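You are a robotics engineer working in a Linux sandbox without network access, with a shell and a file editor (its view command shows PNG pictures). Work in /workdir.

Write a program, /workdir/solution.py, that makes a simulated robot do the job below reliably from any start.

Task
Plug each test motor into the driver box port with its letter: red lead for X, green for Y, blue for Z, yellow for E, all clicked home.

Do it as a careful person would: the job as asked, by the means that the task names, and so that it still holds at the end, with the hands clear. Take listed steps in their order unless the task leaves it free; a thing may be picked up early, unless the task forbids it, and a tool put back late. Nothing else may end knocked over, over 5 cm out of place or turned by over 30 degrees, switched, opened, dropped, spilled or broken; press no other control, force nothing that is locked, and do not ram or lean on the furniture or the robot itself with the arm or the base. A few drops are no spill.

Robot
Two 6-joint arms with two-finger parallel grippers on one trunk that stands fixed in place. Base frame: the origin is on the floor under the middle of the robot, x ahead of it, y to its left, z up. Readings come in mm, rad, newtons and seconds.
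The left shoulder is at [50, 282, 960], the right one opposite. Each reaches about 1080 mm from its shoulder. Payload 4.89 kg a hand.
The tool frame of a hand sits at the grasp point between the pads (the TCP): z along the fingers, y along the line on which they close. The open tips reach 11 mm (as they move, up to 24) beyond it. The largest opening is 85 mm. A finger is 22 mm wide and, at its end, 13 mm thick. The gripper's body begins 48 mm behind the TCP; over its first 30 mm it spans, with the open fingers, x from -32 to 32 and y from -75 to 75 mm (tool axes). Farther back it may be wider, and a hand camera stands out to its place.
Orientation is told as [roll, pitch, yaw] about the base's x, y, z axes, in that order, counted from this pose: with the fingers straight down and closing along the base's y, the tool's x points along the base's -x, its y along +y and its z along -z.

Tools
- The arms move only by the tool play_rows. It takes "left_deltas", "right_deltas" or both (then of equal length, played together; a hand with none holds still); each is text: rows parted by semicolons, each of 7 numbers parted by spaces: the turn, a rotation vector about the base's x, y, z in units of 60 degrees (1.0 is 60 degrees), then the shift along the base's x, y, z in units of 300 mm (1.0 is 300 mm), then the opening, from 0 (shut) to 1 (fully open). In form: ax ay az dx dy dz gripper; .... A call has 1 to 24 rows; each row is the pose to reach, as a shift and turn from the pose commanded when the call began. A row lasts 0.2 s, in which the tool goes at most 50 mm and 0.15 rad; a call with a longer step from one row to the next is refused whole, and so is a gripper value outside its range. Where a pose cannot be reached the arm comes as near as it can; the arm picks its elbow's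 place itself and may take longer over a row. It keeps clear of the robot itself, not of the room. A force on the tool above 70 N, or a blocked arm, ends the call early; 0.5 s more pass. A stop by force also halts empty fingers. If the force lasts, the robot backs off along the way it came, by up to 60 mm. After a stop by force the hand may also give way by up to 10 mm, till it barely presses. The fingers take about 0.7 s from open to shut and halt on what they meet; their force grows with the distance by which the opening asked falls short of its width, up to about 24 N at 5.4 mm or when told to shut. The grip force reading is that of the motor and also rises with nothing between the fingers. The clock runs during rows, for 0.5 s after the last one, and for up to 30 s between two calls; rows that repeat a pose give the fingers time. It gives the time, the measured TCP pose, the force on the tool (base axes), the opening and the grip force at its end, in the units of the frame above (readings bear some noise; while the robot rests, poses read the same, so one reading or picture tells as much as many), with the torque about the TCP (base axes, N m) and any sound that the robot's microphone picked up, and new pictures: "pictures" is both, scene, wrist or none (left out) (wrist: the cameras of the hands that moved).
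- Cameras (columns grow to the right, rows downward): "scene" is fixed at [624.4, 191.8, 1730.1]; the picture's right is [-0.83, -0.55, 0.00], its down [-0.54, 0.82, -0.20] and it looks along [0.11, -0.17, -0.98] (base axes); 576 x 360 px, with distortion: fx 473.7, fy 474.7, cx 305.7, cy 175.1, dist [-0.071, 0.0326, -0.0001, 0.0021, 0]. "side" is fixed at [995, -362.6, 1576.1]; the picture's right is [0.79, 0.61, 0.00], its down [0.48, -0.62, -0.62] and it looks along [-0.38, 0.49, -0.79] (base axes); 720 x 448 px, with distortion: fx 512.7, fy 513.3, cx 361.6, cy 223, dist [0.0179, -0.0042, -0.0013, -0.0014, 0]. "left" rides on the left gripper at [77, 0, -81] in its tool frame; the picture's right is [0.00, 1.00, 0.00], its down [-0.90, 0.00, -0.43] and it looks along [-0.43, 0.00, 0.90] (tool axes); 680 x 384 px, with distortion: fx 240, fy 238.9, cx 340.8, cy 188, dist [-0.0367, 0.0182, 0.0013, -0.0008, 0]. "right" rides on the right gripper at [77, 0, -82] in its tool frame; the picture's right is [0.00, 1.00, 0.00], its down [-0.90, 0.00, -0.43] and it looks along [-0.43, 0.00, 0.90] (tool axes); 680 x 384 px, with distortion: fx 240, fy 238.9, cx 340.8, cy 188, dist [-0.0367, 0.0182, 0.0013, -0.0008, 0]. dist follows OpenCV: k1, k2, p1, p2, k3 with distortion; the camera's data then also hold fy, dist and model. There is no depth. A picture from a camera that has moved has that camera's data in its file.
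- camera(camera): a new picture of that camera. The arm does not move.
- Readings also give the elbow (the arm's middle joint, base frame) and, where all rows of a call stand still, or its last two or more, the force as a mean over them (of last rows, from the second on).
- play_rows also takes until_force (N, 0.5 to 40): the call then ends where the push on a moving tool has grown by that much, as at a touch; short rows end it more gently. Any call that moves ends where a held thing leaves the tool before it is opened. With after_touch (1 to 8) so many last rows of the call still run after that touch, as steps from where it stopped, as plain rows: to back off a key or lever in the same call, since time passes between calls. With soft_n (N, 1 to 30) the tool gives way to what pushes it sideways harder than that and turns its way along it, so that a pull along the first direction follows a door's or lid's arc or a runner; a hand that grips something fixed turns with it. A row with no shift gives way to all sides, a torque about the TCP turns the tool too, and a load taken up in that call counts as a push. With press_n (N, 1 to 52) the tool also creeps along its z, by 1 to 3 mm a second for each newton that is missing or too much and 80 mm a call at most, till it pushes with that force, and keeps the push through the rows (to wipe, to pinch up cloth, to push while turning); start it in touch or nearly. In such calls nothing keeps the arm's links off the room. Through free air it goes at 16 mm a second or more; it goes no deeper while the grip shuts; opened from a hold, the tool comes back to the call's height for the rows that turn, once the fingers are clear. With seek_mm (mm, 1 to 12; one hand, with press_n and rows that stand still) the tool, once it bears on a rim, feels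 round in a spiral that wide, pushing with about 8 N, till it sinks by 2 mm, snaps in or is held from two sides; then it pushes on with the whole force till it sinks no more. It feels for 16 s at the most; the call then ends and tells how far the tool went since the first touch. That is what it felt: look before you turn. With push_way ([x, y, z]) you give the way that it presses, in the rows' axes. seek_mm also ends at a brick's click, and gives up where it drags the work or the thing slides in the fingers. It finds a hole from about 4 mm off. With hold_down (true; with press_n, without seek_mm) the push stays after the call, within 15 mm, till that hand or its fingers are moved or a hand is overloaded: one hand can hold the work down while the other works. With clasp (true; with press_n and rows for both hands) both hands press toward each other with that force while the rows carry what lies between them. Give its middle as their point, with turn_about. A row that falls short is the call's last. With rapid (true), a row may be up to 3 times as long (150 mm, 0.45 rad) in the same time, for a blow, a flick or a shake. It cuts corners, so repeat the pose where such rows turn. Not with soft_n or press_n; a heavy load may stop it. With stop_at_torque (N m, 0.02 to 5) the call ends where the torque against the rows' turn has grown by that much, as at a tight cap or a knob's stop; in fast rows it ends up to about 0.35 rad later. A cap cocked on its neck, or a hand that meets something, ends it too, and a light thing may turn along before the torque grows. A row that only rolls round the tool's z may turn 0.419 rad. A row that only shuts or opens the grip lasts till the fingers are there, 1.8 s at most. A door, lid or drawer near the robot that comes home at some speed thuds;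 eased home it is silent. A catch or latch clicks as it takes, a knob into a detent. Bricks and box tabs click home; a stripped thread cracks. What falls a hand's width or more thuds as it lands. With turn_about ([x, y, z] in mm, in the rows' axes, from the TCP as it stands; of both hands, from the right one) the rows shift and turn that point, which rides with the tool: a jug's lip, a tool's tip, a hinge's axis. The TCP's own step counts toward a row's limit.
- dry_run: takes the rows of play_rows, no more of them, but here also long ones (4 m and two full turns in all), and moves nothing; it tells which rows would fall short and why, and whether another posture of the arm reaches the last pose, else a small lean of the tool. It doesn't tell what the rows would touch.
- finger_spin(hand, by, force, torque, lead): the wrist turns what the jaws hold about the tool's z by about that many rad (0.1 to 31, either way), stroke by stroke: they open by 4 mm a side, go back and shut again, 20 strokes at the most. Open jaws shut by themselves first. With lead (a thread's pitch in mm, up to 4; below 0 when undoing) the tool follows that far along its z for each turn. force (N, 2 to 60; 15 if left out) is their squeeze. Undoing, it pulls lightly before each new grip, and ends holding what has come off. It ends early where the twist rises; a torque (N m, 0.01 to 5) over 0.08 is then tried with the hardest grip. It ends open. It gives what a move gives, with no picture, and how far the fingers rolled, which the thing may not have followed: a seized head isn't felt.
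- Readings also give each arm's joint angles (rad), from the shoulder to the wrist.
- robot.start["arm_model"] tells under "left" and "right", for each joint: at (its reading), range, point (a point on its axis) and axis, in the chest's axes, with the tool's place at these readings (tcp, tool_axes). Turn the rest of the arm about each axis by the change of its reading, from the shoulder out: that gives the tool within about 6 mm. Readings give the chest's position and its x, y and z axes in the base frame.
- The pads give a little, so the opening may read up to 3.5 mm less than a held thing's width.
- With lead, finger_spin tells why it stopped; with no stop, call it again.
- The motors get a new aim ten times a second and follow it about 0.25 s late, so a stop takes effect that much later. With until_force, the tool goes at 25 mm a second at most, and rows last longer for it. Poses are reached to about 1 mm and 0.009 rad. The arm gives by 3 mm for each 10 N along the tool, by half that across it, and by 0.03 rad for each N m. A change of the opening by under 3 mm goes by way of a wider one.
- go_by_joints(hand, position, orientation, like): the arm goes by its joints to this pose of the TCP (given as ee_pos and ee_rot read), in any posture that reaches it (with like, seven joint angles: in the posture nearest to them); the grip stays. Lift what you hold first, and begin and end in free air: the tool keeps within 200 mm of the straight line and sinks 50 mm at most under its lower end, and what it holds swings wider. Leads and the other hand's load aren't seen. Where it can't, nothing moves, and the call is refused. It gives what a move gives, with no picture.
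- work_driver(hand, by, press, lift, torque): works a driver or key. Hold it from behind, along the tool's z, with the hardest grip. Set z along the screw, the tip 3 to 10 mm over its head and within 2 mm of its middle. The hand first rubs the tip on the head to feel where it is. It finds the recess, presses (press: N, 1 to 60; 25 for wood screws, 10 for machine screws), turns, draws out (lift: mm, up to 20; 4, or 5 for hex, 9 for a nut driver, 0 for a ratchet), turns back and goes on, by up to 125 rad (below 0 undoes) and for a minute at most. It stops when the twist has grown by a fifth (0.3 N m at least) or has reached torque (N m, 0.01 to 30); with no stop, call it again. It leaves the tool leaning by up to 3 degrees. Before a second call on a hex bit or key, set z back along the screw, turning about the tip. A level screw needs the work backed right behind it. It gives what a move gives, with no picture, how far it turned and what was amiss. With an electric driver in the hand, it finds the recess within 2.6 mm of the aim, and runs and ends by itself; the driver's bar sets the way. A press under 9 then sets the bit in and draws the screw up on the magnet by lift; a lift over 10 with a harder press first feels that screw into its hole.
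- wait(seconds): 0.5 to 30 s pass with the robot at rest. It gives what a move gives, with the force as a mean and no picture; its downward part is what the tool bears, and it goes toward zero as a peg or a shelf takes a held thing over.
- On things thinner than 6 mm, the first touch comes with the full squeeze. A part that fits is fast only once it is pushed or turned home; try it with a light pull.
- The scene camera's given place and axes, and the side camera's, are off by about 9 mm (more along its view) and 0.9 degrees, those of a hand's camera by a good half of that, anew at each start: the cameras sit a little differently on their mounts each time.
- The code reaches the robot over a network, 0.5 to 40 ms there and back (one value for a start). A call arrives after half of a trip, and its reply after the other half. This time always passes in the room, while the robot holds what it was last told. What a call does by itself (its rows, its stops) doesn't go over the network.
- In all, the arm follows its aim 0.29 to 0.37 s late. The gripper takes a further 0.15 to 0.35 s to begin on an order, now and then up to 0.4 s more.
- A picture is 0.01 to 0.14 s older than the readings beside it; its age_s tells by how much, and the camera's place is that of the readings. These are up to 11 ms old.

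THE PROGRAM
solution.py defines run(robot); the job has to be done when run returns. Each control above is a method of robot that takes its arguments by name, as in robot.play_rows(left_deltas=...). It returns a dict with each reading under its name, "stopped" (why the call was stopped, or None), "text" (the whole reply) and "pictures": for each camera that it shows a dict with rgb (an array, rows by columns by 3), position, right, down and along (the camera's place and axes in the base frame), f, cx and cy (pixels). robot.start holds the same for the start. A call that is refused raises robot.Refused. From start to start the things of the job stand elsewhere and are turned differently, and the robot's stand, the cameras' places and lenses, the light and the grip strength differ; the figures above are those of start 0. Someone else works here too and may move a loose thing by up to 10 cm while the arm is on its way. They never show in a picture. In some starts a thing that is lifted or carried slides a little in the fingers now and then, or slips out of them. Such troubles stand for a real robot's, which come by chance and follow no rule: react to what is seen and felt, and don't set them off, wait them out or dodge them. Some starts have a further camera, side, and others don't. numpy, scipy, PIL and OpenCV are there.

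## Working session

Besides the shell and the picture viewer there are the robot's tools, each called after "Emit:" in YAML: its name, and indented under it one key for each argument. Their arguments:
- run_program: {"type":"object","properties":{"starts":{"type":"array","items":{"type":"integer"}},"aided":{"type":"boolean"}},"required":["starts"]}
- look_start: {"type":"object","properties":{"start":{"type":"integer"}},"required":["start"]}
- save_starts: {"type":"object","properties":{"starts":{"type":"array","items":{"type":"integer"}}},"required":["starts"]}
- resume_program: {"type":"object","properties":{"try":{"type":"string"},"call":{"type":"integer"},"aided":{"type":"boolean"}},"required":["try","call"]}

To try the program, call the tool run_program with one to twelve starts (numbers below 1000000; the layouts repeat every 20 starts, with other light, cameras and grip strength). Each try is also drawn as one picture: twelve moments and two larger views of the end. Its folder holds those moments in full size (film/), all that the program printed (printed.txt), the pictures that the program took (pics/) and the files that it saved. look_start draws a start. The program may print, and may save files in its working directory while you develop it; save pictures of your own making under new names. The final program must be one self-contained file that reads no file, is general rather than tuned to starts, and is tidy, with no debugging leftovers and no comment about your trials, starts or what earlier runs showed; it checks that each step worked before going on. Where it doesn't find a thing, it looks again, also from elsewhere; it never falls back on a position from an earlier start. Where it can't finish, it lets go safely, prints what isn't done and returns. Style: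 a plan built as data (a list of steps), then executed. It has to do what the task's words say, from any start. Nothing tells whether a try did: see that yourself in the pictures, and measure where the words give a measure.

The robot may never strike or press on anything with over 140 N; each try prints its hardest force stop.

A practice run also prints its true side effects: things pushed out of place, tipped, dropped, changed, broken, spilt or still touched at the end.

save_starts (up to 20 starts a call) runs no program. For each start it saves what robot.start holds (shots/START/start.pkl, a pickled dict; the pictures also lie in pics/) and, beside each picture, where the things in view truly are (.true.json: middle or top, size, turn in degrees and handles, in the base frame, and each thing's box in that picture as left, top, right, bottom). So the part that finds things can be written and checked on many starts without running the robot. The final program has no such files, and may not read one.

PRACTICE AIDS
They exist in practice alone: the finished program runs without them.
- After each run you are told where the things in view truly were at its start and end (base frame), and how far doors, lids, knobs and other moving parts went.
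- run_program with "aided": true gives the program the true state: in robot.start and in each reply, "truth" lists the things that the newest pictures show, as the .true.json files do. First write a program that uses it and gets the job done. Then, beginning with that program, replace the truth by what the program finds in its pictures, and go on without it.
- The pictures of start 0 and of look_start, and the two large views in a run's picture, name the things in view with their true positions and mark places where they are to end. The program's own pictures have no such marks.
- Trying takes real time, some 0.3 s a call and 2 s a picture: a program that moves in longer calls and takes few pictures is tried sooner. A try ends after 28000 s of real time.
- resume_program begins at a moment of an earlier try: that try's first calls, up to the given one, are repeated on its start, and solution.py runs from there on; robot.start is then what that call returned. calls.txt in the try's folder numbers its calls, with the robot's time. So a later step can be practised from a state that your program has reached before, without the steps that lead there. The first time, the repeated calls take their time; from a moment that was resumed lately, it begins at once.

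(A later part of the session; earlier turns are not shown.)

View /workdir/v/a.png

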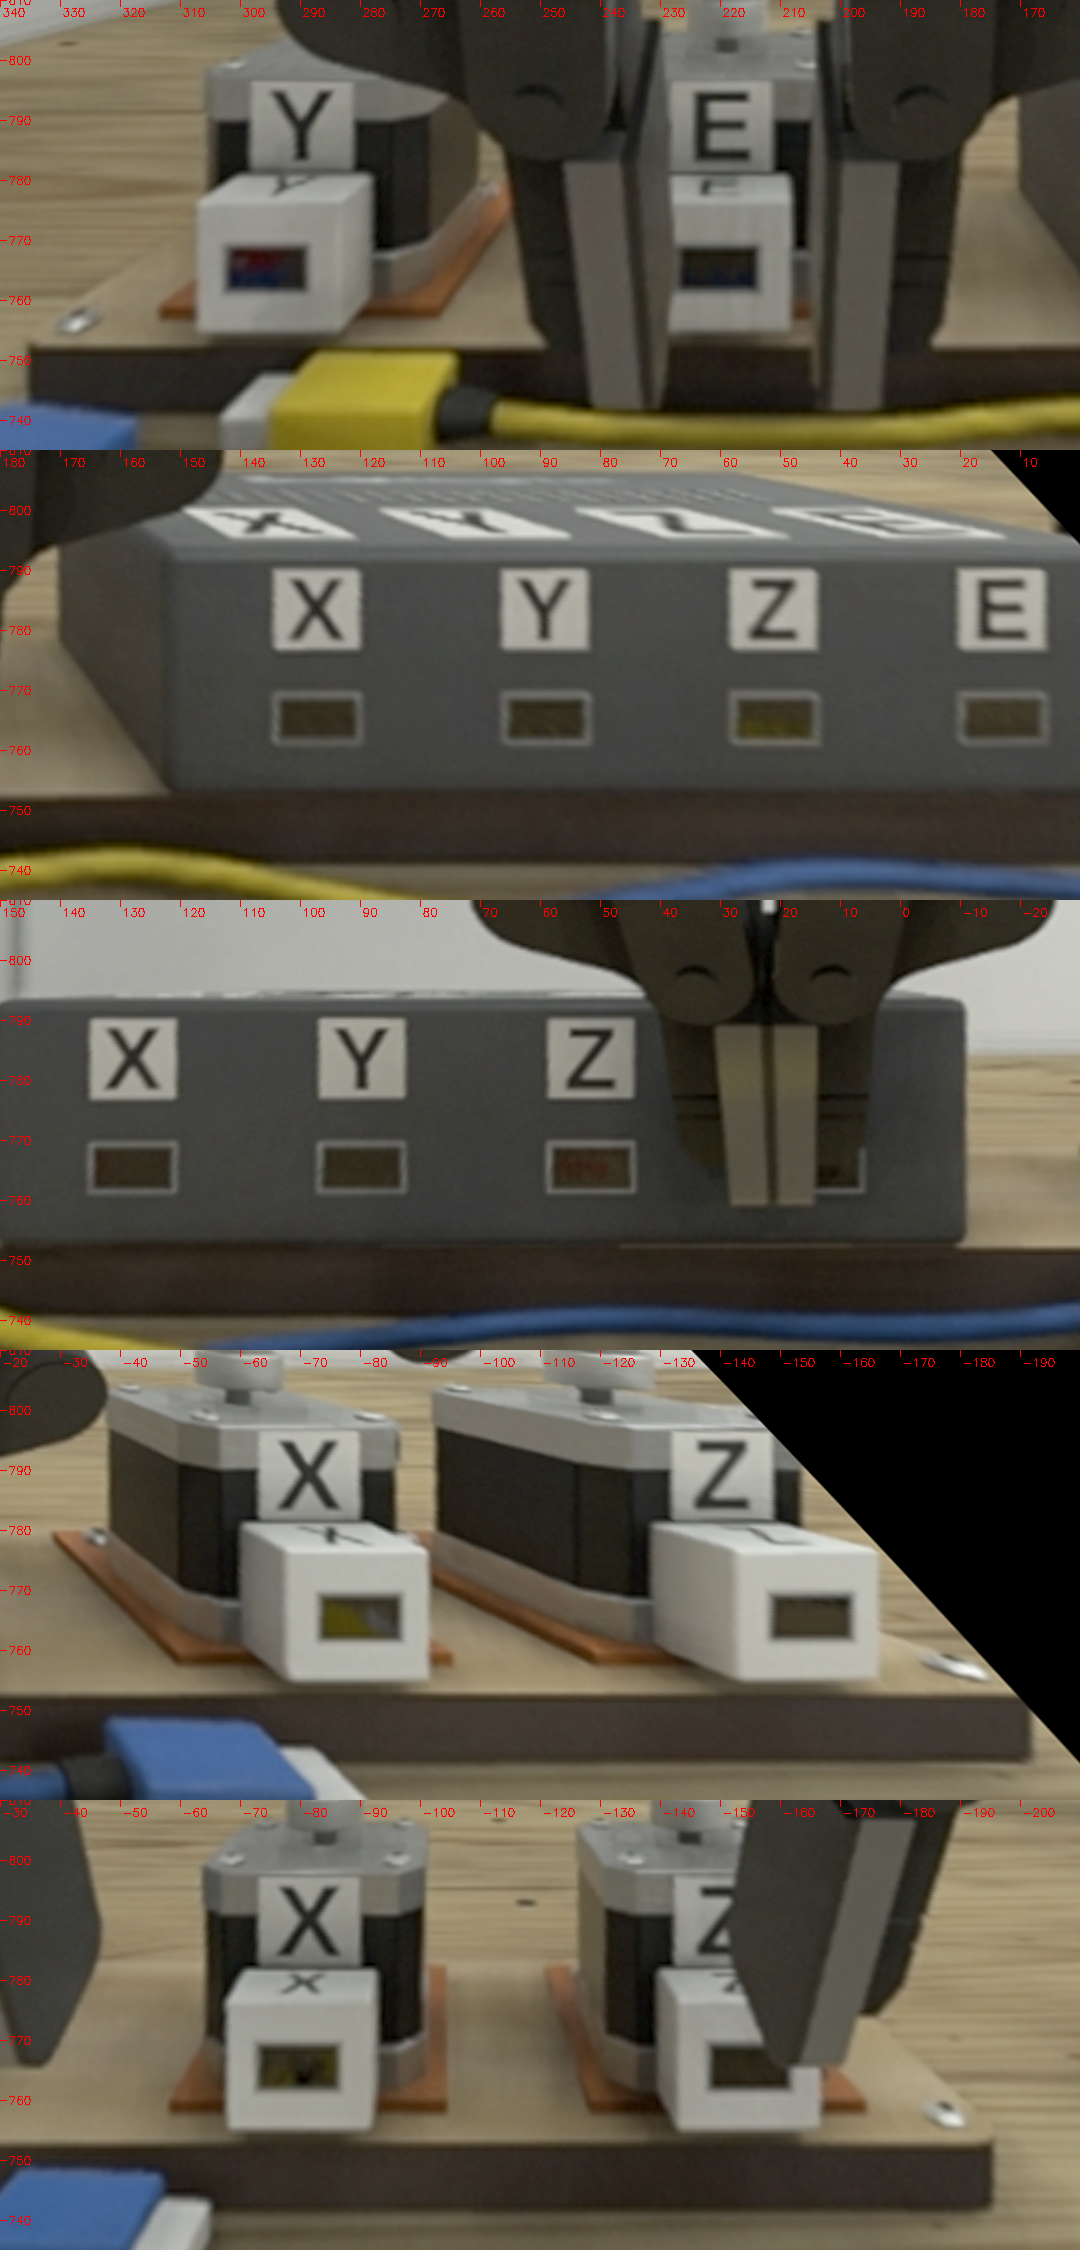

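View /workdir/v/b.png

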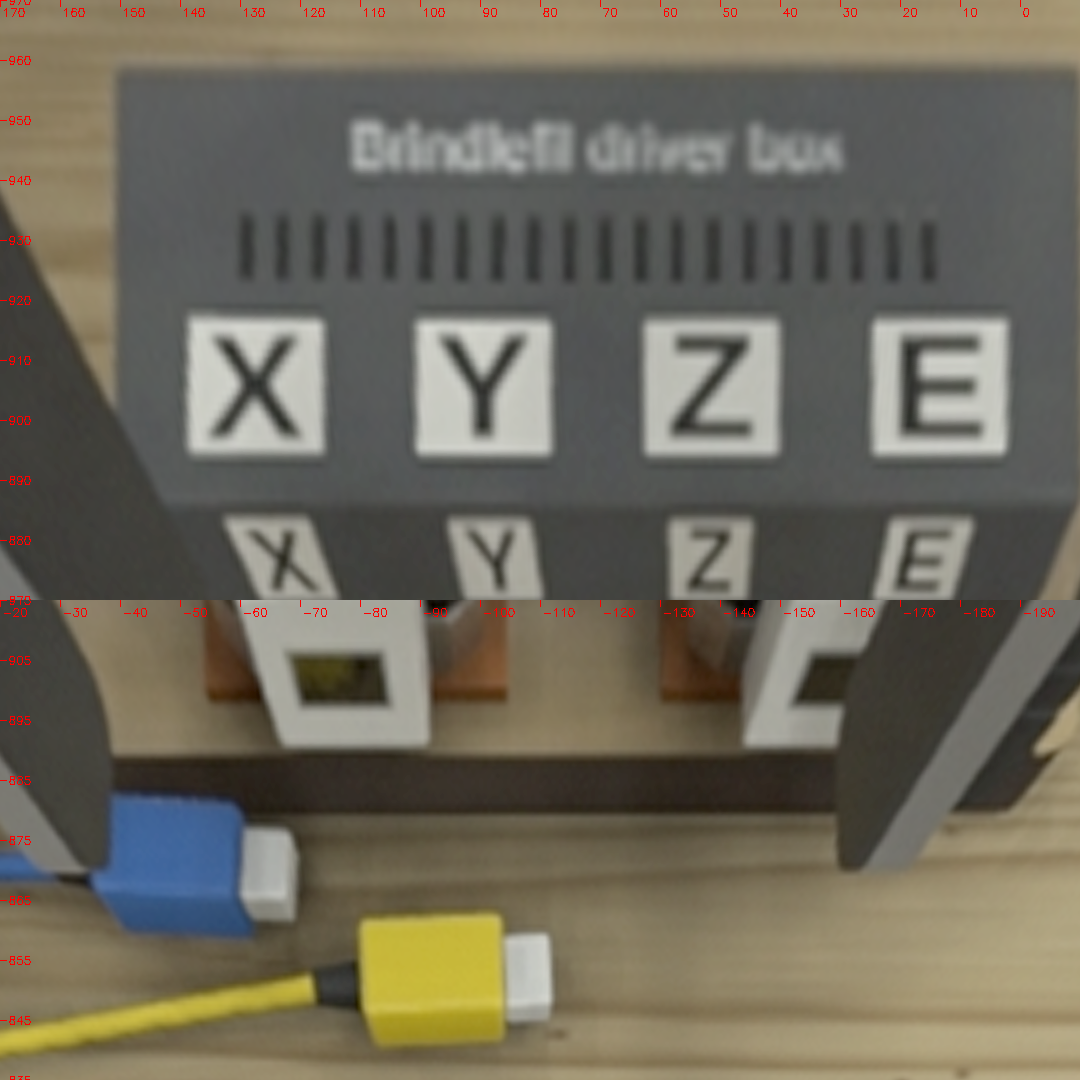

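```bash
cd /workdir; cat > explib.py <<'EOF'
import numpy as np, pickle, time
from scipy.spatial.transform import Rotation as Rot
R0=np.diag([-1.,1,-1])
class X:
    def __init__(s,robot):
        s.robot=robot; s.r=robot.start; s.g={h:min(1,s.r[h+'_opening']/85) for h in('left','right')}
        s.cmd={}
        for h in ('left','right'): s.sync(h)
    def sync(s,h): s.cmd[h]=(np.array(s.r[h+'_ee_pos']),Rot.from_euler('xyz',s.r[h+'_ee_rot']))
    def show(s,h,tag=''):
        r=s.r
        known=('time_s','left_','right_','chest','left joints','right joints')
        extra=[l for l in r['text'].split('\n') if not l.startswith(known)]
        print(tag,r['time_s'],h[0],r[h+'_ee_pos'],np.round(np.degrees(r[h+'_ee_rot']),1),'F',r.get(h+'_mean force',r[h+'_force']),'T',r[h+'_ft_torque'],'o',r[h+'_opening'],r[h+'_grip_force'],r['stopped'],extra)
    def go(s,h,p=None,e=None,g=None,pic=None,step=45,hold=2,d=None,tag='',**kw):
        p0,r0=s.cmd[h]
        if d is not None: p=p0+d
        if p is None: p=p0
        r1=r0 if e is None else Rot.from_euler('xyz',e,degrees=True)
        if g is not None: s.g[h]=g/85
        d=np.array(p)-p0; w=(r1*r0.inv()).as_rotvec()
        n=int(max(np.linalg.norm(d)/step,np.linalg.norm(w)/0.14))+1
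        rows=[np.r_[w*k/n/np.radians(60),d*k/n/300,s.g[h]] for k in list(range(1,n+1))+[n]*hold]
        if pic: kw['pictures']=pic
        s.r=s.robot.play_rows(**{h+'_deltas':';'.join(' '.join('%.5f'%v for v in x) for x in rows)},**kw)
        s.cmd[h]=(np.array(p,float),r1); s.show(h,tag)
        if s.r['stopped']: s.sync(h)
        if pic and 'truth' in s.r: s.truth()
        return s.r
    def truth(s):
        t=s.r['truth']; t=t['things'] if isinstance(t,dict) else t
        print('     ',' '.join(f"{q['name'][0]}{q['centre']}{q['yaw']},{q['tilt']}" for q in t if 'plug' in q['name']))
def tcp_for(c,head,lean,back=8,low=-4.5):
    """c: plug middle (32 long); tip middle placed `back` behind it, lowest corner `low` under axis"""
    R=Rot.from_euler('xyz',[0,-lean,head],degrees=True).as_matrix()@R0
    f=np.array([np.cos(np.radians(head)),np.sin(np.radians(head)),0])
    tip=np.array(c)-back*f+[0,0,low+11*np.sin(np.radians(lean))]
    return tip-24*R[:,2]
EOF
cat explib.py > solution.py; cat >> solution.py <<'EOF'
def run(robot):
    x=X(robot); h='right'
    x.go(h,[780,-120,790],[0,0,0],g=16)
    x.go(h,[780,-120,755],step=5,hold=0,until_force=3,tag='touch')
    x.go(h,d=[0,0,0],tag='rest')
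    x.go(h,d=[0,0,40],g=30)
    L=20
    p=tcp_for([725,-42,746],-105,L,back=5)
    x.go(h,p+[0,0,40],[0,-L,-105],pic='wrist')
    x.go(h,p,step=15,pic='wrist')
    x.go(h,g=0,hold=0,pic='wrist',tag='grip')
    x.go(h,d=[0,0,40],pic='wrist',tag='lift')
    q=tcp_for([888-16,-79.7,765.3],0,L,back=5)
    x.go(h,q+[-40,0,15],[0,-L,0],pic='both')
    x.go(h,q+[-5,0,0],pic='wrist',step=10)
    for k in range(10):
        x.go(h,d=[2,0,0],tag='push%d'%k,pic='wrist' if k in (4,9) else None)
        if x.r['right_force'][0]<-35: break
    print(x.r['text'])
    print({k:v for k,v in x.r.items() if k not in('pictures','text','truth')})
EOF
```

```text
(no output)
```

Emit:
run_program:
  starts: [0]
  aided: true

```text
start 0: the program ran to its end; ended at 32 s after 20 calls; force stops 0; side effects: red lead b is still touched; picture: runs/003_start0/film.png
truly, at the start (base frame, mm): red motor lead middle [776.0, 141.0, 742.0]; red plug middle [826.0, 324.0, 746.0], turned -15.0 degrees; red plug middle [725.0, -42.0, 746.0], turned 165.0 degrees; green motor lead middle [702.0, 27.0, 742.0]; green plug middle [710.0, 217.0, 746.0], turned -2.0 degrees; green plug middle [694.0, -162.0, 746.0], turned 178.0 degrees; blue motor lead middle [863.0, 135.0, 742.0]; blue plug middle [865.0, 321.0, 746.0], turned -12.0 degrees; blue plug middle [875.0, -52.0, 746.0], turned 177.0 degrees; yellow motor lead middle [864.0, 91.0, 744.0]; yellow plug middle [881.0, 279.0, 746.0], turned -1.0 degrees; yellow plug middle [856.0, -96.0, 746.0], turned -178.0 degrees; flank rib middle [737.0, -303.0, 778.0], turned -90.0 degrees; loin rib middle [737.0, -395.0, 773.0], turned -90.0 degrees; chest rib middle [849.0, -303.0, 781.0], turned -90.0 degrees; dinosaur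 spine middle [793.0, -425.0, 772.0], turned -90.0 degrees
truly, at the end (base frame, mm): red motor lead middle [785.0, 49.0, 747.0]; red plug middle [794.0, 231.0, 746.0], turned -14.0 degrees; red plug middle [880.0, -80.0, 765.0], turned -90.0 degrees; green motor lead middle [702.0, 27.0, 742.0]; green plug middle [710.0, 217.0, 746.0], turned -2.0 degrees; green plug middle [694.0, -162.0, 746.0], turned 178.0 degrees; blue motor lead middle [863.0, 135.0, 742.0]; blue plug middle [865.0, 321.0, 746.0], turned -12.0 degrees; blue plug middle [875.0, -52.0, 746.0], turned 177.0 degrees; yellow motor lead middle [864.0, 91.0, 744.0]; yellow plug middle [881.0, 279.0, 746.0], turned -1.0 degrees; yellow plug middle [856.0, -96.0, 746.0], turned -178.0 degrees; chest rib middle [849.0, -303.0, 781.0], turned -90.0 degrees; neck frill middle [905.0, -307.0, 780.0], turned -90.0 degrees; flank rib middle [737.0, -303.0, 778.0], turned -90.0 degrees; large tail bone middle [849.0, -393.0, 769.0], turned -90.0 degrees
push6 28.9 r [866.1, -80.0, 788.4] [ -0.2 -19.9   0.2] F [-8.57, -0.89, 3.8] T [-0.04, 0.1, -0.01] o 16.1 23.5 None []
push7 30.1 r [867.8, -80.0, 788.5] [ -0.3 -19.8   0.2] F [-9.08, -2.18, 4.0] T [-0.06, 0.14, -0.04] o 16.1 23.3 None ['heard: snap']
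push8 31.2 r [868.0, -80.0, 788.6] [ -0.3 -19.5   0.2] F [-14.1, -2.93, 4.77] T [-0.08, 0.21, -0.06] o 16.1 23.3 None []
push9 32.4 r [868.2, -80.0, 788.6] [ -0.3 -19.3   0.2] F [-18.81, -3.31, 7.02] T [-0.05, 0.35, -0.1] o 16.1 23.6 None []
      r[794.0, 231.0, 746.0]-14.0,90 r[880.0, -80.0, 765.0]-90.0,92 g[710.0, 217.0, 746.0]-2.0,90 g[694.0, -162.0, 746.0]178.0,90 b[865.0, 321.0, 746.0]-12.0,90 b[875.0, -52.0, 746.0]177.0,90 y[881.0, 279.0, 746.0]-1.0,90 y[856.0, -96.0, 746.0]-178.0,90
time_s: 32.4
left_ee_pos: [589.8, 247.4, 1105.3]
left_ee_rot: [0.0, -0.002, 0.0]
left_force: [-0.2, -0.8, 0.5]
left_mean force: [-0.13, 0.36, -0.34]
left_ft_torque: [0.0, -0.01, 0.03]
left_opening: 85.2
left_grip_force: 0.1
left_joint angles: [0.072, 0.12, 0.0, 1.539, 1.66, 1.571, 0.072]
left_elbow: [108.5, 408.3, 1381.3]
right_ee_pos: [868.2, -80.0, 788.6]
right_ee_rot: [-0.005, -0.337, 0.003]
right_force: [-18.1, -4.2, 7.2]
right_mean force: [-18.81, -3.31, 7.02]
right_ft_torque: [-0.05, 0.35, -0.1]
right_opening: 16.1
right_grip_force: 23.6
right_joint angles: [0.271, 1.016, 0.0, 1.089, 2.428, 1.665, 0.253]
right_elbow: [407.7, -315.8, 1185.0]
right joints allow a turn about the tool's z of: [2.793, -3.316]
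chest position: [-0.6, -0.1, 959.8]
chest axes: [[1.0, 0.0, 0.0006], [0.0, 1.0, 0.0001], [-0.0006, -0.0001, 1.0]]
{'stopped': None, 'time_s': 32.4, 'left_ee_pos': [589.8, 247.4, 1105.3], 'left_ee_rot': [0.0, -0.002, 0.0], 'left_force': [-0.2, -0.8, 0.5], 'left_mean force': [-0.13, 0.36, -0.34], 'left_ft_torque': [0.0, -0.01, 0.03], 'left_opening': 85.2, 'left_grip_force': 0.1, 'left_joint angles': [0.072, 0.12, 0.0, 1.539, 1.66, 1.571, 0.072], 'left_elbow': [108.5, 408.3, 1381.3], 'right_ee_pos': [868.2, -80.0, 788.6], 'right_ee_rot': [-0.005, -0.337, 0.003], 'right_force': [-18.1, -4.2, 7.2], 'right_mean force': [-18.81, -3.31, 7.02], 'right_ft_torque': [-0.05, 0.35, -0.1], 'right_opening': 16.1, 'right_grip_force': 23.6, 'right_joint angles': [0.271, 1.016, 0.0, 1.089, 2.428, 1.665, 0.253], 'right_elbow': [407.7, -315.8, 1185.0], "right joints allow a turn about the tool's z of": [2.793, -3.316], 'chest position': [-0.6, -0.1, 959.8], 'chest axes': [[1.0, 0.0, 0.0006], [0.0, 1.0, 0.0001], [-0.0006, -0.0001, 1.0]]}
```

```bash
cd /workdir; cat $(ls -d runs/* | tail -1)/printed.txt | cut -c1-330; ls $(ls -d runs/* | tail -1)/pics
```

```text
 2.7 r [778.7, -119.1, 788.7] [0.1 0.1 0. ] F [0.44, 0.32, 0.02] T [-0.05, -0.02, -0.02] o 16.4 0.0 None []
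touch 4.8 r [779.9, -119.3, 764.2] [ 0.1  0.1 -0.1] F [-0.3, -0.2, 0.3] T [-0.01, 0.0, 0.03] o 16.4 0.0 stopped in row 8 (right hand): the force on the tool changed by as much as was asked; the commanded pose now lies on the row's line, as far along as the tool got ["stopped in row 8 (right hand): the force on the tool changed b
rest 6.0 r [780.0, -119.3, 764.2] [ 0.1  0.1 -0.1] F [-0.24, 0.05, 0.2] T [0.0, 0.02, 0.02] o 16.4 0.0 None []
 7.2 r [780.4, -120.5, 804.6] [ 0.1  0.  -0.1] F [-0.41, -0.39, 0.46] T [0.0, -0.01, 0.01] o 30.4 0.0 None []
 10.9 r [728.1, -28.9, 808.7] [-1.000e-01 -2.040e+01 -1.049e+02] F [0.12, 0.41, 0.14] T [-0.04, -0.02, 0.02] o 30.4 0.0 None []
      r[826.0, 324.0, 746.0]-15.0,90 r[725.0, -42.0, 746.0]165.0,90 g[710.0, 217.0, 746.0]-2.0,90 g[694.0, -162.0, 746.0]178.0,90 b[865.0, 321.0, 746.0]-12.0,90 b[875.0, -52.0, 746.0]177.0,90 y[881.0, 279.0, 746.0]-1.0,90 y[856.0, -96.0, 746.0]-178.0,90
 12.5 r [728.6, -30.3, 769.0] [-1.000e-01 -2.040e+01 -1.049e+02] F [0.05, -0.03, -0.09] T [0.02, 0.01, 0.02] o 30.4 0.1 None []
      r[826.0, 324.0, 746.0]-15.0,90 r[725.0, -42.0, 746.0]165.0,90 g[710.0, 217.0, 746.0]-2.0,90 g[694.0, -162.0, 746.0]178.0,90 b[865.0, 321.0, 746.0]-12.0,90 b[875.0, -52.0, 746.0]177.0,90 y[881.0, 279.0, 746.0]-1.0,90 y[856.0, -96.0, 746.0]-178.0,90
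grip 13.7 r [728.6, -30.3, 769.0] [-1.000e-01 -2.040e+01 -1.049e+02] F [0.05, -0.11, 0.05] T [-0.02, 0.01, 0.0] o 16.1 23.7 None []
      r[826.0, 324.0, 746.0]-15.0,90 r[725.0, -42.0, 746.0]165.0,90 g[710.0, 217.0, 746.0]-2.0,90 g[694.0, -162.0, 746.0]178.0,90 b[865.0, 321.0, 746.0]-12.0,90 b[875.0, -52.0, 746.0]177.0,90 y[881.0, 279.0, 746.0]-1.0,90 y[856.0, -96.0, 746.0]-178.0,90
lift 14.9 r [727.5, -29.9, 808.2] [-1.000e-01 -2.040e+01 -1.049e+02] F [-0.02, -0.11, 0.41] T [0.02, 0.0, -0.01] o 16.1 23.8 None []
      r[825.0, 322.0, 746.0]-15.0,90 r[724.0, -42.0, 785.0]165.0,90 g[710.0, 217.0, 746.0]-2.0,90 g[694.0, -162.0, 746.0]178.0,90 b[865.0, 321.0, 746.0]-12.0,90 b[875.0, -52.0, 746.0]177.0,90 y[881.0, 279.0, 746.0]-1.0,90 y[856.0, -96.0, 746.0]-178.0,90
 18.7 r [818.9, -80.4, 802.1] [ -0.4 -20.1   0.3] F [-0.06, 0.25, -0.36] T [0.02, -0.02, -0.01] o 16.1 23.7 None []
      r[796.0, 237.0, 746.0]-15.0,90 r[831.0, -81.0, 779.0]-90.0,93 g[710.0, 217.0, 746.0]-2.0,90 g[694.0, -162.0, 746.0]178.0,90 b[865.0, 321.0, 746.0]-12.0,90 b[875.0, -52.0, 746.0]177.0,90 y[881.0, 279.0, 746.0]-1.0,90 y[856.0, -96.0, 746.0]-178.0,90
 20.6 r [854.7, -79.8, 787.1] [ -0.1 -20.4   0.1] F [0.21, 0.03, -0.43] T [-0.01, 0.01, 0.0] o 16.1 23.7 None []
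      r[795.0, 233.0, 746.0]-15.0,90 r[867.0, -80.0, 764.0]-90.0,93 g[710.0, 217.0, 746.0]-2.0,90 g[694.0, -162.0, 746.0]178.0,90 b[865.0, 321.0, 746.0]-12.0,90 b[875.0, -52.0, 746.0]177.0,90 y[881.0, 279.0, 746.0]-1.0,90 y[856.0, -96.0, 746.0]-178.0,90
push0 21.8 r [856.0, -80.3, 787.0] [ -0.1 -20.3   0.1] F [-0.17, 0.34, 0.17] T [-0.01, 0.01, -0.05] o 16.1 23.8 None []
push1 22.9 r [858.1, -79.9, 786.9] [ -0.1 -20.3   0.1] F [0.01, -0.19, -0.22] T [-0.01, 0.03, 0.02] o 16.1 24.0 None []
push2 24.1 r [860.4, -79.7, 788.2] [ -0.1 -20.5   0.1] F [-0.5, 0.19, 1.73] T [0.02, -0.07, 0.03] o 16.1 23.8 None []
push3 25.3 r [861.2, -79.7, 788.2] [ -0.1 -20.3   0.2] F [-3.76, -0.23, 2.74] T [0.0, 0.01, -0.01] o 16.1 23.7 None []
push4 26.5 r [862.5, -79.9, 788.3] [ -0.2 -20.1   0.2] F [-6.95, -0.84, 4.67] T [0.01, 0.01, -0.06] o 16.1 24.2 None []
      r[794.0, 232.0, 746.0]-15.0,90 r[875.0, -80.0, 765.0]-90.0,93 g[710.0, 217.0, 746.0]-2.0,90 g[694.0, -162.0, 746.0]178.0,90 b[865.0, 321.0, 746.0]-12.0,90 b[875.0, -52.0, 746.0]177.0,90 y[881.0, 279.0, 746.0]-1.0,90 y[856.0, -96.0, 746.0]-178.0,90
push5 27.7 r [863.6, -80.0, 788.4] [ -0.2 -19.9   0.2] F [-9.18, -0.88, 4.68] T [-0.02, 0.08, -0.07] o 16.1 23.5 None []
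push6 28.9 r [866.1, -80.0, 788.4] [ -0.2 -19.9   0.2] F [-8.57, -0.89, 3.8] T [-0.04, 0.1, -0.01] o 16.1 23.5 None []
push7 30.1 r [867.8, -80.0, 788.5] [ -0.3 -19.8   0.2] F [-9.08, -2.18, 4.0] T [-0.06, 0.14, -0.04] o 16.1 23.3 None ['heard: snap']
push8 31.2 r [868.0, -80.0, 788.6] [ -0.3 -19.5   0.2] F [-14.1, -2.93, 4.77] T [-0.08, 0.21, -0.06] o 16.1 23.3 None []
push9 32.4 r [868.2, -80.0, 788.6] [ -0.3 -19.3   0.2] F [-18.81, -3.31, 7.02] T [-0.05, 0.35, -0.1] o 16.1 23.6 None []
      r[794.0, 231.0, 746.0]-14.0,90 r[880.0, -80.0, 765.0]-90.0,92 g[710.0, 217.0, 746.0]-2.0,90 g[694.0, -162.0, 746.0]178.0,90 b[865.0, 321.0, 746.0]-12.0,90 b[875.0, -52.0, 746.0]177.0,90 y[881.0, 279.0, 746.0]-1.0,90 y[856.0, -96.0, 746.0]-178.0,90
time_s: 32.4
left_ee_pos: [589.8, 247.4, 1105.3]
left_ee_rot: [0.0, -0.002, 0.0]
left_force: [-0.2, -0.8, 0.5]
left_mean force: [-0.13, 0.36, -0.34]
left_ft_torque: [0.0, -0.01, 0.03]
left_opening: 85.2
left_grip_force: 0.1
left_joint angles: [0.072, 0.12, 0.0, 1.539, 1.66, 1.571, 0.072]
left_elbow: [108.5, 408.3, 1381.3]
right_ee_pos: [868.2, -80.0, 788.6]
right_ee_rot: [-0.005, -0.337, 0.003]
right_force: [-18.1, -4.2, 7.2]
right_mean force: [-18.81, -3.31, 7.02]
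right_ft_torque: [-0.05, 0.35, -0.1]
right_opening: 16.1
right_grip_force: 23.6
right_joint angles: [0.271, 1.016, 0.0, 1.089, 2.428, 1.665, 0.253]
right_elbow: [407.7, -315.8, 1185.0]
right joints allow a turn about the tool's z of: [2.793, -3.316]
chest position: [-0.6, -0.1, 959.8]
chest axes: [[1.0, 0.0, 0.0006], [0.0, 1.0, 0.0001], [-0.0006, -0.0001, 1.0]]
{'stopped': None, 'time_s': 32.4, 'left_ee_pos': [589.8, 247.4, 1105.3], 'left_ee_rot': [0.0, -0.002, 0.0], 'left_force': [-0.2, -0.8, 0.5], 'left_mean force': [-0.13, 0.36, -0.34], 'left_ft_torque': [0.0, -0.01, 0.03], 'left_opening': 85.2, 'left_grip_force': 0.1, 'left_joint angles': [0.072, 0.12, 0.0, 1.539, 1.66, 1.571, 0.07
000_left.json
000_left.png
000_right.json
000_right.png
000_scene.json
000_scene.png
000_side.json
000_side.png
006_right.json
006_right.png
007_right.json
007_right.png
009_right.json
009_right.png
010_right.json
010_right.png
011_right.json
011_right.png
011_scene.json
011_scene.png
012_right.json
012_right.png
018_right.json
018_right.png
024_right.json
024_right.png
```

```bash
cd /workdir; python3 -c "
import cv2, numpy as np
P='runs/003_start0/pics/'
def z(n,x=210,y=90,w=260,h=260,s=2):
    a=cv2.imread(P+f'{n:03d}_right.png')[y:y+h,x:x+w]
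    a=(255*(a/255.)**0.7).astype(np.uint8)
    return cv2.resize(a,None,fx=s,fy=s,interpolation=cv2.INTER_CUBIC)
cv2.imwrite('v/a.png',np.vstack([np.hstack([z(6),z(7),z(10)]),np.hstack([z(11),z(12),z(24)])]))
"; grep stopped runs/003_start0/printed.txt | head -1 | cut -c200-900
```

```text
nded pose now lies on the row's line, as far along as the tool got ["stopped in row 8 (right hand): the force on the tool changed by as much as was asked; the commanded pose now lies on the row's line, as far along as the tool got"]
```

View /workdir/v/a.png

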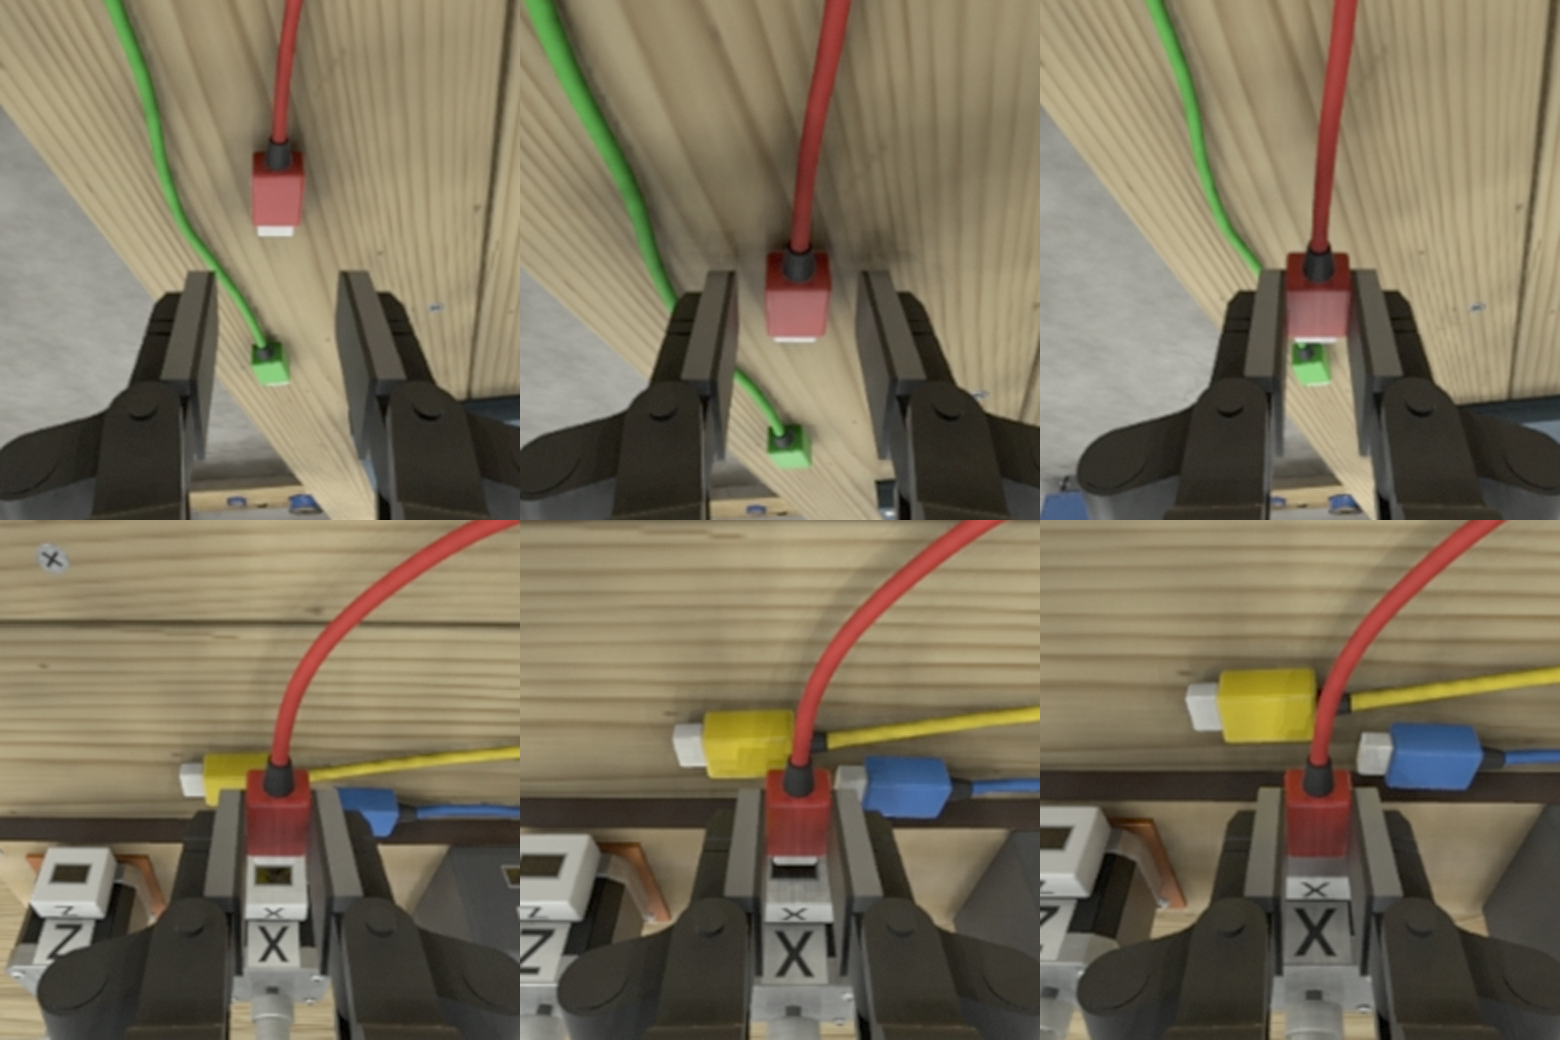

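```bash
cd /workdir; sed -i "s/^        print(tag,r\['time_s'\].*/        print(tag,r['time_s'],h[0],r[h+'_ee_pos'],np.round(np.degrees(r[h+'_ee_rot']),1).tolist(),'F',r.get(h+'_mean force',r[h+'_force']),'o',r[h+'_opening'],r[h+'_grip_force'],(r['stopped'] or '')[:40],[e[:s.w] for e in extra if not e.startswith('stopped in row')],file=LOG,flush=True)/; s/^        print('     ',\(.*\))$/        print('     ',\1,file=LOG,flush=True)/; s/^class X:/LOG=open('log.txt','w')\nclass X:\n    w=300/" explib.py
cat explib.py > solution.py; cat >> solution.py <<'EOF'
def run(robot):
    x=X(robot); h='right'; x.g[h]=0
    base=np.array([854.7,-79.8,788.3])
    for dy,dz in [(0,2),(0,3),(0,4),(0,-2),(0,-3),(0,-4),(2,0),(3,0),(-2,0),(-3,0),(2,2),(-2,-2)]:
        x.sync(h)
        x.go(h,base+[0,dy,dz],[0,-20,0],tag='at %s %s'%(dy,dz))
        x.go(h,d=[11,0,0],step=2,tag='   push')
        x.go(h,d=[-11,0,0],step=4,tag='   back')
    x.sync(h)
    x.go(h,base+[0,3,3],[0,-20,0],tag='at',pic='wrist')
    x.go(h,d=[6,0,0],step=2,tag='   push',until_force=2)
    x.go(h,d=[0,0,0],hold=4,tag='seek',press_n=16,seek_mm=5,push_way=[1,0,0],pic='wrist')
    x.sync(h)
    for k in range(9):
        x.go(h,d=[-2,0,0],tag='pull')
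    x.go(h,g=24,pic='wrist')
EOF
```

```text
(no output)
```

Emit:
resume_program:
  try: "runs/003_start0"
  call: 10
  aided: true

```text
start 0: the program ran to its end; ended at 102 s after 49 calls; force stops 0; side effects: none; picture: runs/004_start0/film.png
truly, at the start (base frame, mm): red motor lead middle [776.0, 141.0, 742.0]; red plug middle [826.0, 324.0, 746.0], turned -15.0 degrees; red plug middle [725.0, -42.0, 746.0], turned 165.0 degrees; green motor lead middle [702.0, 27.0, 742.0]; green plug middle [710.0, 217.0, 746.0], turned -2.0 degrees; green plug middle [694.0, -162.0, 746.0], turned 178.0 degrees; blue motor lead middle [863.0, 135.0, 742.0]; blue plug middle [865.0, 321.0, 746.0], turned -12.0 degrees; blue plug middle [875.0, -52.0, 746.0], turned 177.0 degrees; yellow motor lead middle [864.0, 91.0, 744.0]; yellow plug middle [881.0, 279.0, 746.0], turned -1.0 degrees; yellow plug middle [856.0, -96.0, 746.0], turned -178.0 degrees; flank rib middle [737.0, -303.0, 778.0], turned -90.0 degrees; loin rib middle [737.0, -395.0, 773.0], turned -90.0 degrees; chest rib middle [849.0, -303.0, 781.0], turned -90.0 degrees; dinosaur spine middle [793.0, -425.0, 772.0], turned -90.0 degrees
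truly, at the end (base frame, mm): red motor lead middle [784.0, 53.0, 745.0]; red plug middle [793.0, 230.0, 746.0], turned -19.0 degrees; red plug middle [873.0, -103.0, 758.0], turned -132.0 degrees; green motor lead middle [702.0, 27.0, 742.0]; green plug middle [710.0, 217.0, 746.0], turned -2.0 degrees; green plug middle [694.0, -162.0, 746.0], turned 178.0 degrees; blue motor lead middle [863.0, 135.0, 742.0]; blue plug middle [865.0, 321.0, 746.0], turned -12.0 degrees; blue plug middle [875.0, -52.0, 746.0], turned 177.0 degrees; yellow motor lead middle [864.0, 91.0, 744.0]; yellow plug middle [881.0, 279.0, 746.0], turned -1.0 degrees; yellow plug middle [856.0, -97.0, 746.0], turned -178.0 degrees; chest rib middle [849.0, -303.0, 781.0], turned -90.0 degrees; neck frill middle [905.0, -307.0, 780.0], turned -90.0 degrees; flank rib middle [737.0, -303.0, 778.0], turned -90.0 degrees; large tail bone middle [849.0, -393.0, 769.0], turned -90.0 degrees
```

```bash
cd /workdir; d=$(ls -d runs/* | tail -1); ls $d; cat $d/log.txt | grep -v back | cut -c1-330
```

```text
calls.txt
film
film.png
log.txt
pics
printed.txt
solution.py
at 0 2 21.8 r [854.7, -80.1, 790.4] [0.1, -19.7, 0.1] F [-0.09, -0.18, -0.19] o 16.1 23.8  []
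   push 23.9 r [863.2, -80.2, 789.4] [0.1, -19.3, 0.2] F [-6.69, 0.56, 0.45] o 16.1 23.9  []
at 0 3 26.7 r [854.4, -79.9, 791.3] [-0.4, -20.0, -0.3] F [0.24, -0.23, -0.57] o 16.1 24.0  []
   push 28.9 r [862.7, -79.5, 790.2] [-0.5, -19.5, -0.3] F [-5.9, -0.77, -0.32] o 16.1 23.5  []
at 0 4 31.7 r [853.8, -79.4, 792.4] [0.4, -20.1, -0.1] F [0.14, -0.01, -0.29] o 16.1 23.4  []
   push 33.8 r [860.9, -78.8, 792.6] [0.3, -19.3, 0.0] F [-14.55, -1.05, 2.18] o 16.1 23.9  []
at 0 -2 36.6 r [854.2, -79.3, 786.3] [-0.4, -20.0, 0.2] F [-0.06, 0.07, -0.2] o 16.1 23.6  []
   push 38.8 r [861.2, -78.6, 785.9] [-0.3, -19.1, 0.1] F [-12.43, -2.09, 1.02] o 16.1 23.8  []
at 0 -3 41.6 r [853.6, -79.5, 785.1] [-0.2, -20.0, 0.1] F [0.19, -0.1, -0.26] o 16.1 23.7  []
   push 43.8 r [860.9, -80.0, 784.4] [0.0, -19.1, 0.1] F [-14.61, -1.14, 3.18] o 16.1 24.0  []
at 0 -4 46.5 r [853.9, -79.9, 784.0] [0.1, -19.9, 0.0] F [-0.05, -0.09, -0.17] o 16.1 24.2  []
   push 48.7 r [861.0, -79.5, 784.2] [-0.1, -19.2, 0.0] F [-13.28, -2.25, 2.92] o 16.1 23.7  []
at 2 0 51.5 r [854.6, -77.3, 787.5] [0.1, -19.9, 0.0] F [-0.21, 0.03, -0.11] o 16.1 24.3  []
   push 53.6 r [861.0, -77.8, 787.5] [-0.2, -19.4, 0.3] F [-11.77, 0.16, 2.51] o 16.1 23.9  []
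at 3 0 56.4 r [854.2, -76.6, 788.4] [-0.2, -20.1, 0.1] F [-0.04, -0.03, -0.06] o 16.1 23.6  []
   push 58.6 r [860.9, -75.9, 787.7] [0.0, -19.1, -0.2] F [-14.6, -1.16, 0.04] o 16.1 23.5  []
at -2 0 61.4 r [854.1, -81.8, 788.2] [-0.2, -19.6, 0.2] F [0.1, -0.16, -0.09] o 16.1 23.7  []
   push 63.6 r [862.8, -80.8, 789.6] [-0.2, -19.5, 0.3] F [-8.3, -0.11, 4.9] o 16.1 23.4  []
at -3 0 66.3 r [854.4, -83.0, 788.9] [-0.1, -19.8, -0.2] F [0.09, -0.27, -0.12] o 16.1 23.6  []
   push 68.5 r [861.2, -82.4, 788.1] [-0.2, -19.0, -0.3] F [-14.76, -0.97, 2.31] o 16.1 24.0  []
at 2 2 71.3 r [853.6, -78.6, 790.2] [0.2, -20.3, 0.2] F [-0.18, -0.05, -0.29] o 16.1 23.6  []
   push 73.5 r [860.8, -77.8, 790.2] [0.2, -19.6, 0.4] F [-11.77, -0.25, 1.78] o 16.1 24.1  []
at -2 -2 76.2 r [854.1, -81.9, 786.4] [-0.1, -19.8, -0.2] F [0.02, 0.07, -0.23] o 16.1 23.4  []
   push 78.4 r [860.9, -80.9, 786.0] [-0.1, -19.1, -0.1] F [-11.53, 0.11, 1.13] o 16.1 24.2  []
at 81.2 r [854.0, -76.6, 791.1] [-0.1, -19.8, 0.3] F [0.02, -0.09, -0.23] o 16.1 24.0  []
      r[793.0, 230.0, 746.0]-14.0,90 r[866.0, -76.0, 768.0]-90.0,90 g[710.0, 217.0, 746.0]-2.0,90 g[694.0, -162.0, 746.0]178.0,90 b[865.0, 321.0, 746.0]-12.0,90 b[875.0, -52.0, 746.0]177.0,90 y[881.0, 279.0, 746.0]-1.0,90 y[856.0, -96.0, 746.0]-178.0,90
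   push 83.0 r [860.1, -76.9, 792.1] [0.2, -20.2, 0.2] F [-0.95, 0.12, 0.4] o 16.1 24.2  []
seek 89.8 r [869.8, -79.9, 791.1] [-0.7, -16.6, 0.1] F [-8.05, -0.57, 1.12] o 16.1 24.3 stopped in row 5 (right hand): it sank a ['the right tool went since the first touch: [9.3, -3.0, -1.0]', 'heard: snap']
      r[793.0, 229.0, 746.0]-15.0,90 r[880.0, -80.0, 767.0]-90.0,86 g[710.0, 217.0, 746.0]-2.0,90 g[694.0, -162.0, 746.0]178.0,90 b[865.0, 321.0, 746.0]-12.0,90 b[875.0, -52.0, 746.0]177.0,90 y[881.0, 279.0, 746.0]-1.0,90 y[856.0, -96.0, 746.0]-178.0,90
pull 91.0 r [869.7, -79.9, 791.0] [-0.7, -16.8, 0.1] F [3.21, 0.07, -1.2] o 16.1 23.5  []
pull 92.2 r [868.2, -79.8, 791.1] [-0.7, -17.1, 0.0] F [8.3, 0.87, -1.3] o 16.1 24.0  []
pull 93.4 r [866.8, -79.8, 791.2] [-0.8, -17.2, 0.0] F [8.42, 0.12, 0.42] o 16.1 24.1  []
pull 94.6 r [862.4, -79.3, 791.1] [-0.8, -16.8, 0.1] F [2.86, -0.5, 1.77] o 16.1 23.6  ['heard: pop']
pull 95.8 r [859.9, -79.6, 790.1] [-0.8, -16.6, 0.1] F [0.15, -0.1, 0.07] o 16.1 24.2  []
pull 97.0 r [858.2, -79.5, 790.1] [-0.8, -16.6, 0.1] F [-0.25, 0.11, -0.57] o 16.1 24.0  []
pull 98.1 r [856.1, -79.7, 791.0] [-0.8, -16.6, 0.1] F [0.1, 0.31, 0.07] o 16.1 23.2  []
pull 99.3 r [853.8, -80.1, 791.0] [-0.8, -16.6, 0.1] F [-0.04, 0.07, -0.22] o 16.1 24.0  []
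pull 100.5 r [851.5, -80.2, 790.9] [-0.8, -16.6, 0.1] F [0.37, -0.03, 0.18] o 16.1 23.4  []
 102.3 r [851.6, -80.2, 790.9] [-0.8, -16.6, 0.1] F [0.22, -0.04, 0.14] o 24.0 0.1  []
      r[793.0, 230.0, 746.0]-19.0,90 r[873.0, -103.0, 758.0]-132.0,90 g[710.0, 217.0, 746.0]-2.0,90 g[694.0, -162.0, 746.0]178.0,90 b[865.0, 321.0, 746.0]-12.0,90 b[875.0, -52.0, 746.0]177.0,90 y[881.0, 279.0, 746.0]-1.0,90 y[856.0, -97.0, 746.0]-178.0,90
```

```bash
cd /workdir; cat explib.py > solution.py; cat >> solution.py <<'EOF'
def run(robot):
    x=X(robot); h='right'
    x.go('right',[640,-60,1000],[0,0,0],g=24)
    x.go('left',[640,130,1000],[0,-55,-90],g=85,pic='wrist')
    x.go('right',[640,-60,1000],[0,0,90],g=24)
    x.go('left',d=[0,0,0],pic='wrist')
    x.go('right',[700,-120,960],[0,0,0],g=85,pic='wrist')
    x.go('left',[700,280,960],[0,0,0],g=85,pic='wrist')
    # slide the red plugs off the board
    for h,c in (('left',[832,312]),('right',[823,-68])):
        x.go(h,[min(c[0],823),c[1],830],[0,0,0],g=0,pic='wrist')
        x.go(h,[min(c[0],823),c[1],782],step=20)
        x.go(h,d=[0,0,-10],step=2,hold=0,until_force=2,tag='touch')
        x.go(h,d=[0,0,-2],tag='press',pic='wrist')
        x.go(h,d=[-25,0,0],step=5,tag='slide',pic='wrist')
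        x.go(h,d=[-20,0,0],e=[0,0,25],step=5,tag='slide',pic='wrist')
        x.go(h,d=[0,0,100],pic='wrist')
    # cable grasp
    h='right'
    x.go(h,[645,-30,800],[0,0,-95],g=20,pic='wrist')
    x.go(h,[640,-30,770],step=20)
    x.go(h,d=[0,0,-10],step=2,hold=0,until_force=2,tag='touch',pic='wrist')
    x.go(h,d=[0,0,1],g=0,tag='grip',hold=5,pic='wrist')
    x.go(h,d=[0,0,30],tag='lift',pic='wrist')
    x.go(h,d=[40,20,0],tag='move',pic='wrist')
    x.go(h,d=[0,0,-28],step=10,tag='down',pic='wrist')
    x.go(h,g=20,hold=4)
    x.go(h,d=[0,0,100],pic='wrist')
EOF
```

```text
(no output)
```

Emit:
run_program:
  starts: [6]
  aided: true

```text
start 6: the program ran to its end; ended at 59 s after 29 calls; force stops 0; side effects: none; picture: runs/005_start6/film.png
truly, at the start (base frame, mm): red motor lead middle [827.0, 122.0, 742.0]; red plug middle [832.0, 312.0, 746.0], turned -1.0 degrees; red plug middle [823.0, -68.0, 746.0], turned 179.0 degrees; green motor lead middle [648.0, 102.0, 742.0]; green plug middle [663.0, 291.0, 746.0], turned -5.0 degrees; green plug middle [633.0, -88.0, 746.0], turned 175.0 degrees; blue motor lead middle [730.0, -17.0, 744.0]; blue plug middle [700.0, 166.0, 746.0], turned -3.0 degrees; blue plug middle [785.0, -197.0, 746.0], turned -167.0 degrees; yellow motor lead middle [752.0, 89.0, 742.0]; yellow plug middle [769.0, 277.0, 746.0], turned -5.0 degrees; yellow plug middle [722.0, -99.0, 746.0], turned 171.0 degrees; flank rib middle [687.0, -303.0, 778.0], turned -90.0 degrees; chest rib middle [799.0, -303.0, 781.0], turned -90.0 degrees
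truly, at the end (base frame, mm): red motor lead middle [821.0, 122.0, 742.0]; red plug middle [821.0, 312.0, 746.0], turned 3.0 degrees; red plug middle [802.0, -66.0, 746.0], turned 172.0 degrees; green motor lead middle [680.0, 122.0, 742.0]; green plug middle [659.0, 310.0, 746.0], turned 8.0 degrees; green plug middle [672.0, -68.0, 746.0], turned 171.0 degrees; blue motor lead middle [730.0, -17.0, 744.0]; blue plug middle [700.0, 166.0, 746.0], turned -3.0 degrees; blue plug middle [785.0, -197.0, 746.0], turned -167.0 degrees; yellow motor lead middle [752.0, 89.0, 742.0]; yellow plug middle [769.0, 277.0, 746.0], turned -5.0 degrees; yellow plug middle [722.0, -99.0, 746.0], turned 171.0 degrees; flank rib middle [687.0, -303.0, 778.0], turned -90.0 degrees; chest rib middle [799.0, -303.0, 781.0], turned -90.0 degrees; neck frill middle [855.0, -307.0, 780.0], turned -90.0 degrees; loin rib middle [687.0, -395.0, 773.0], turned -90.0 degrees
```

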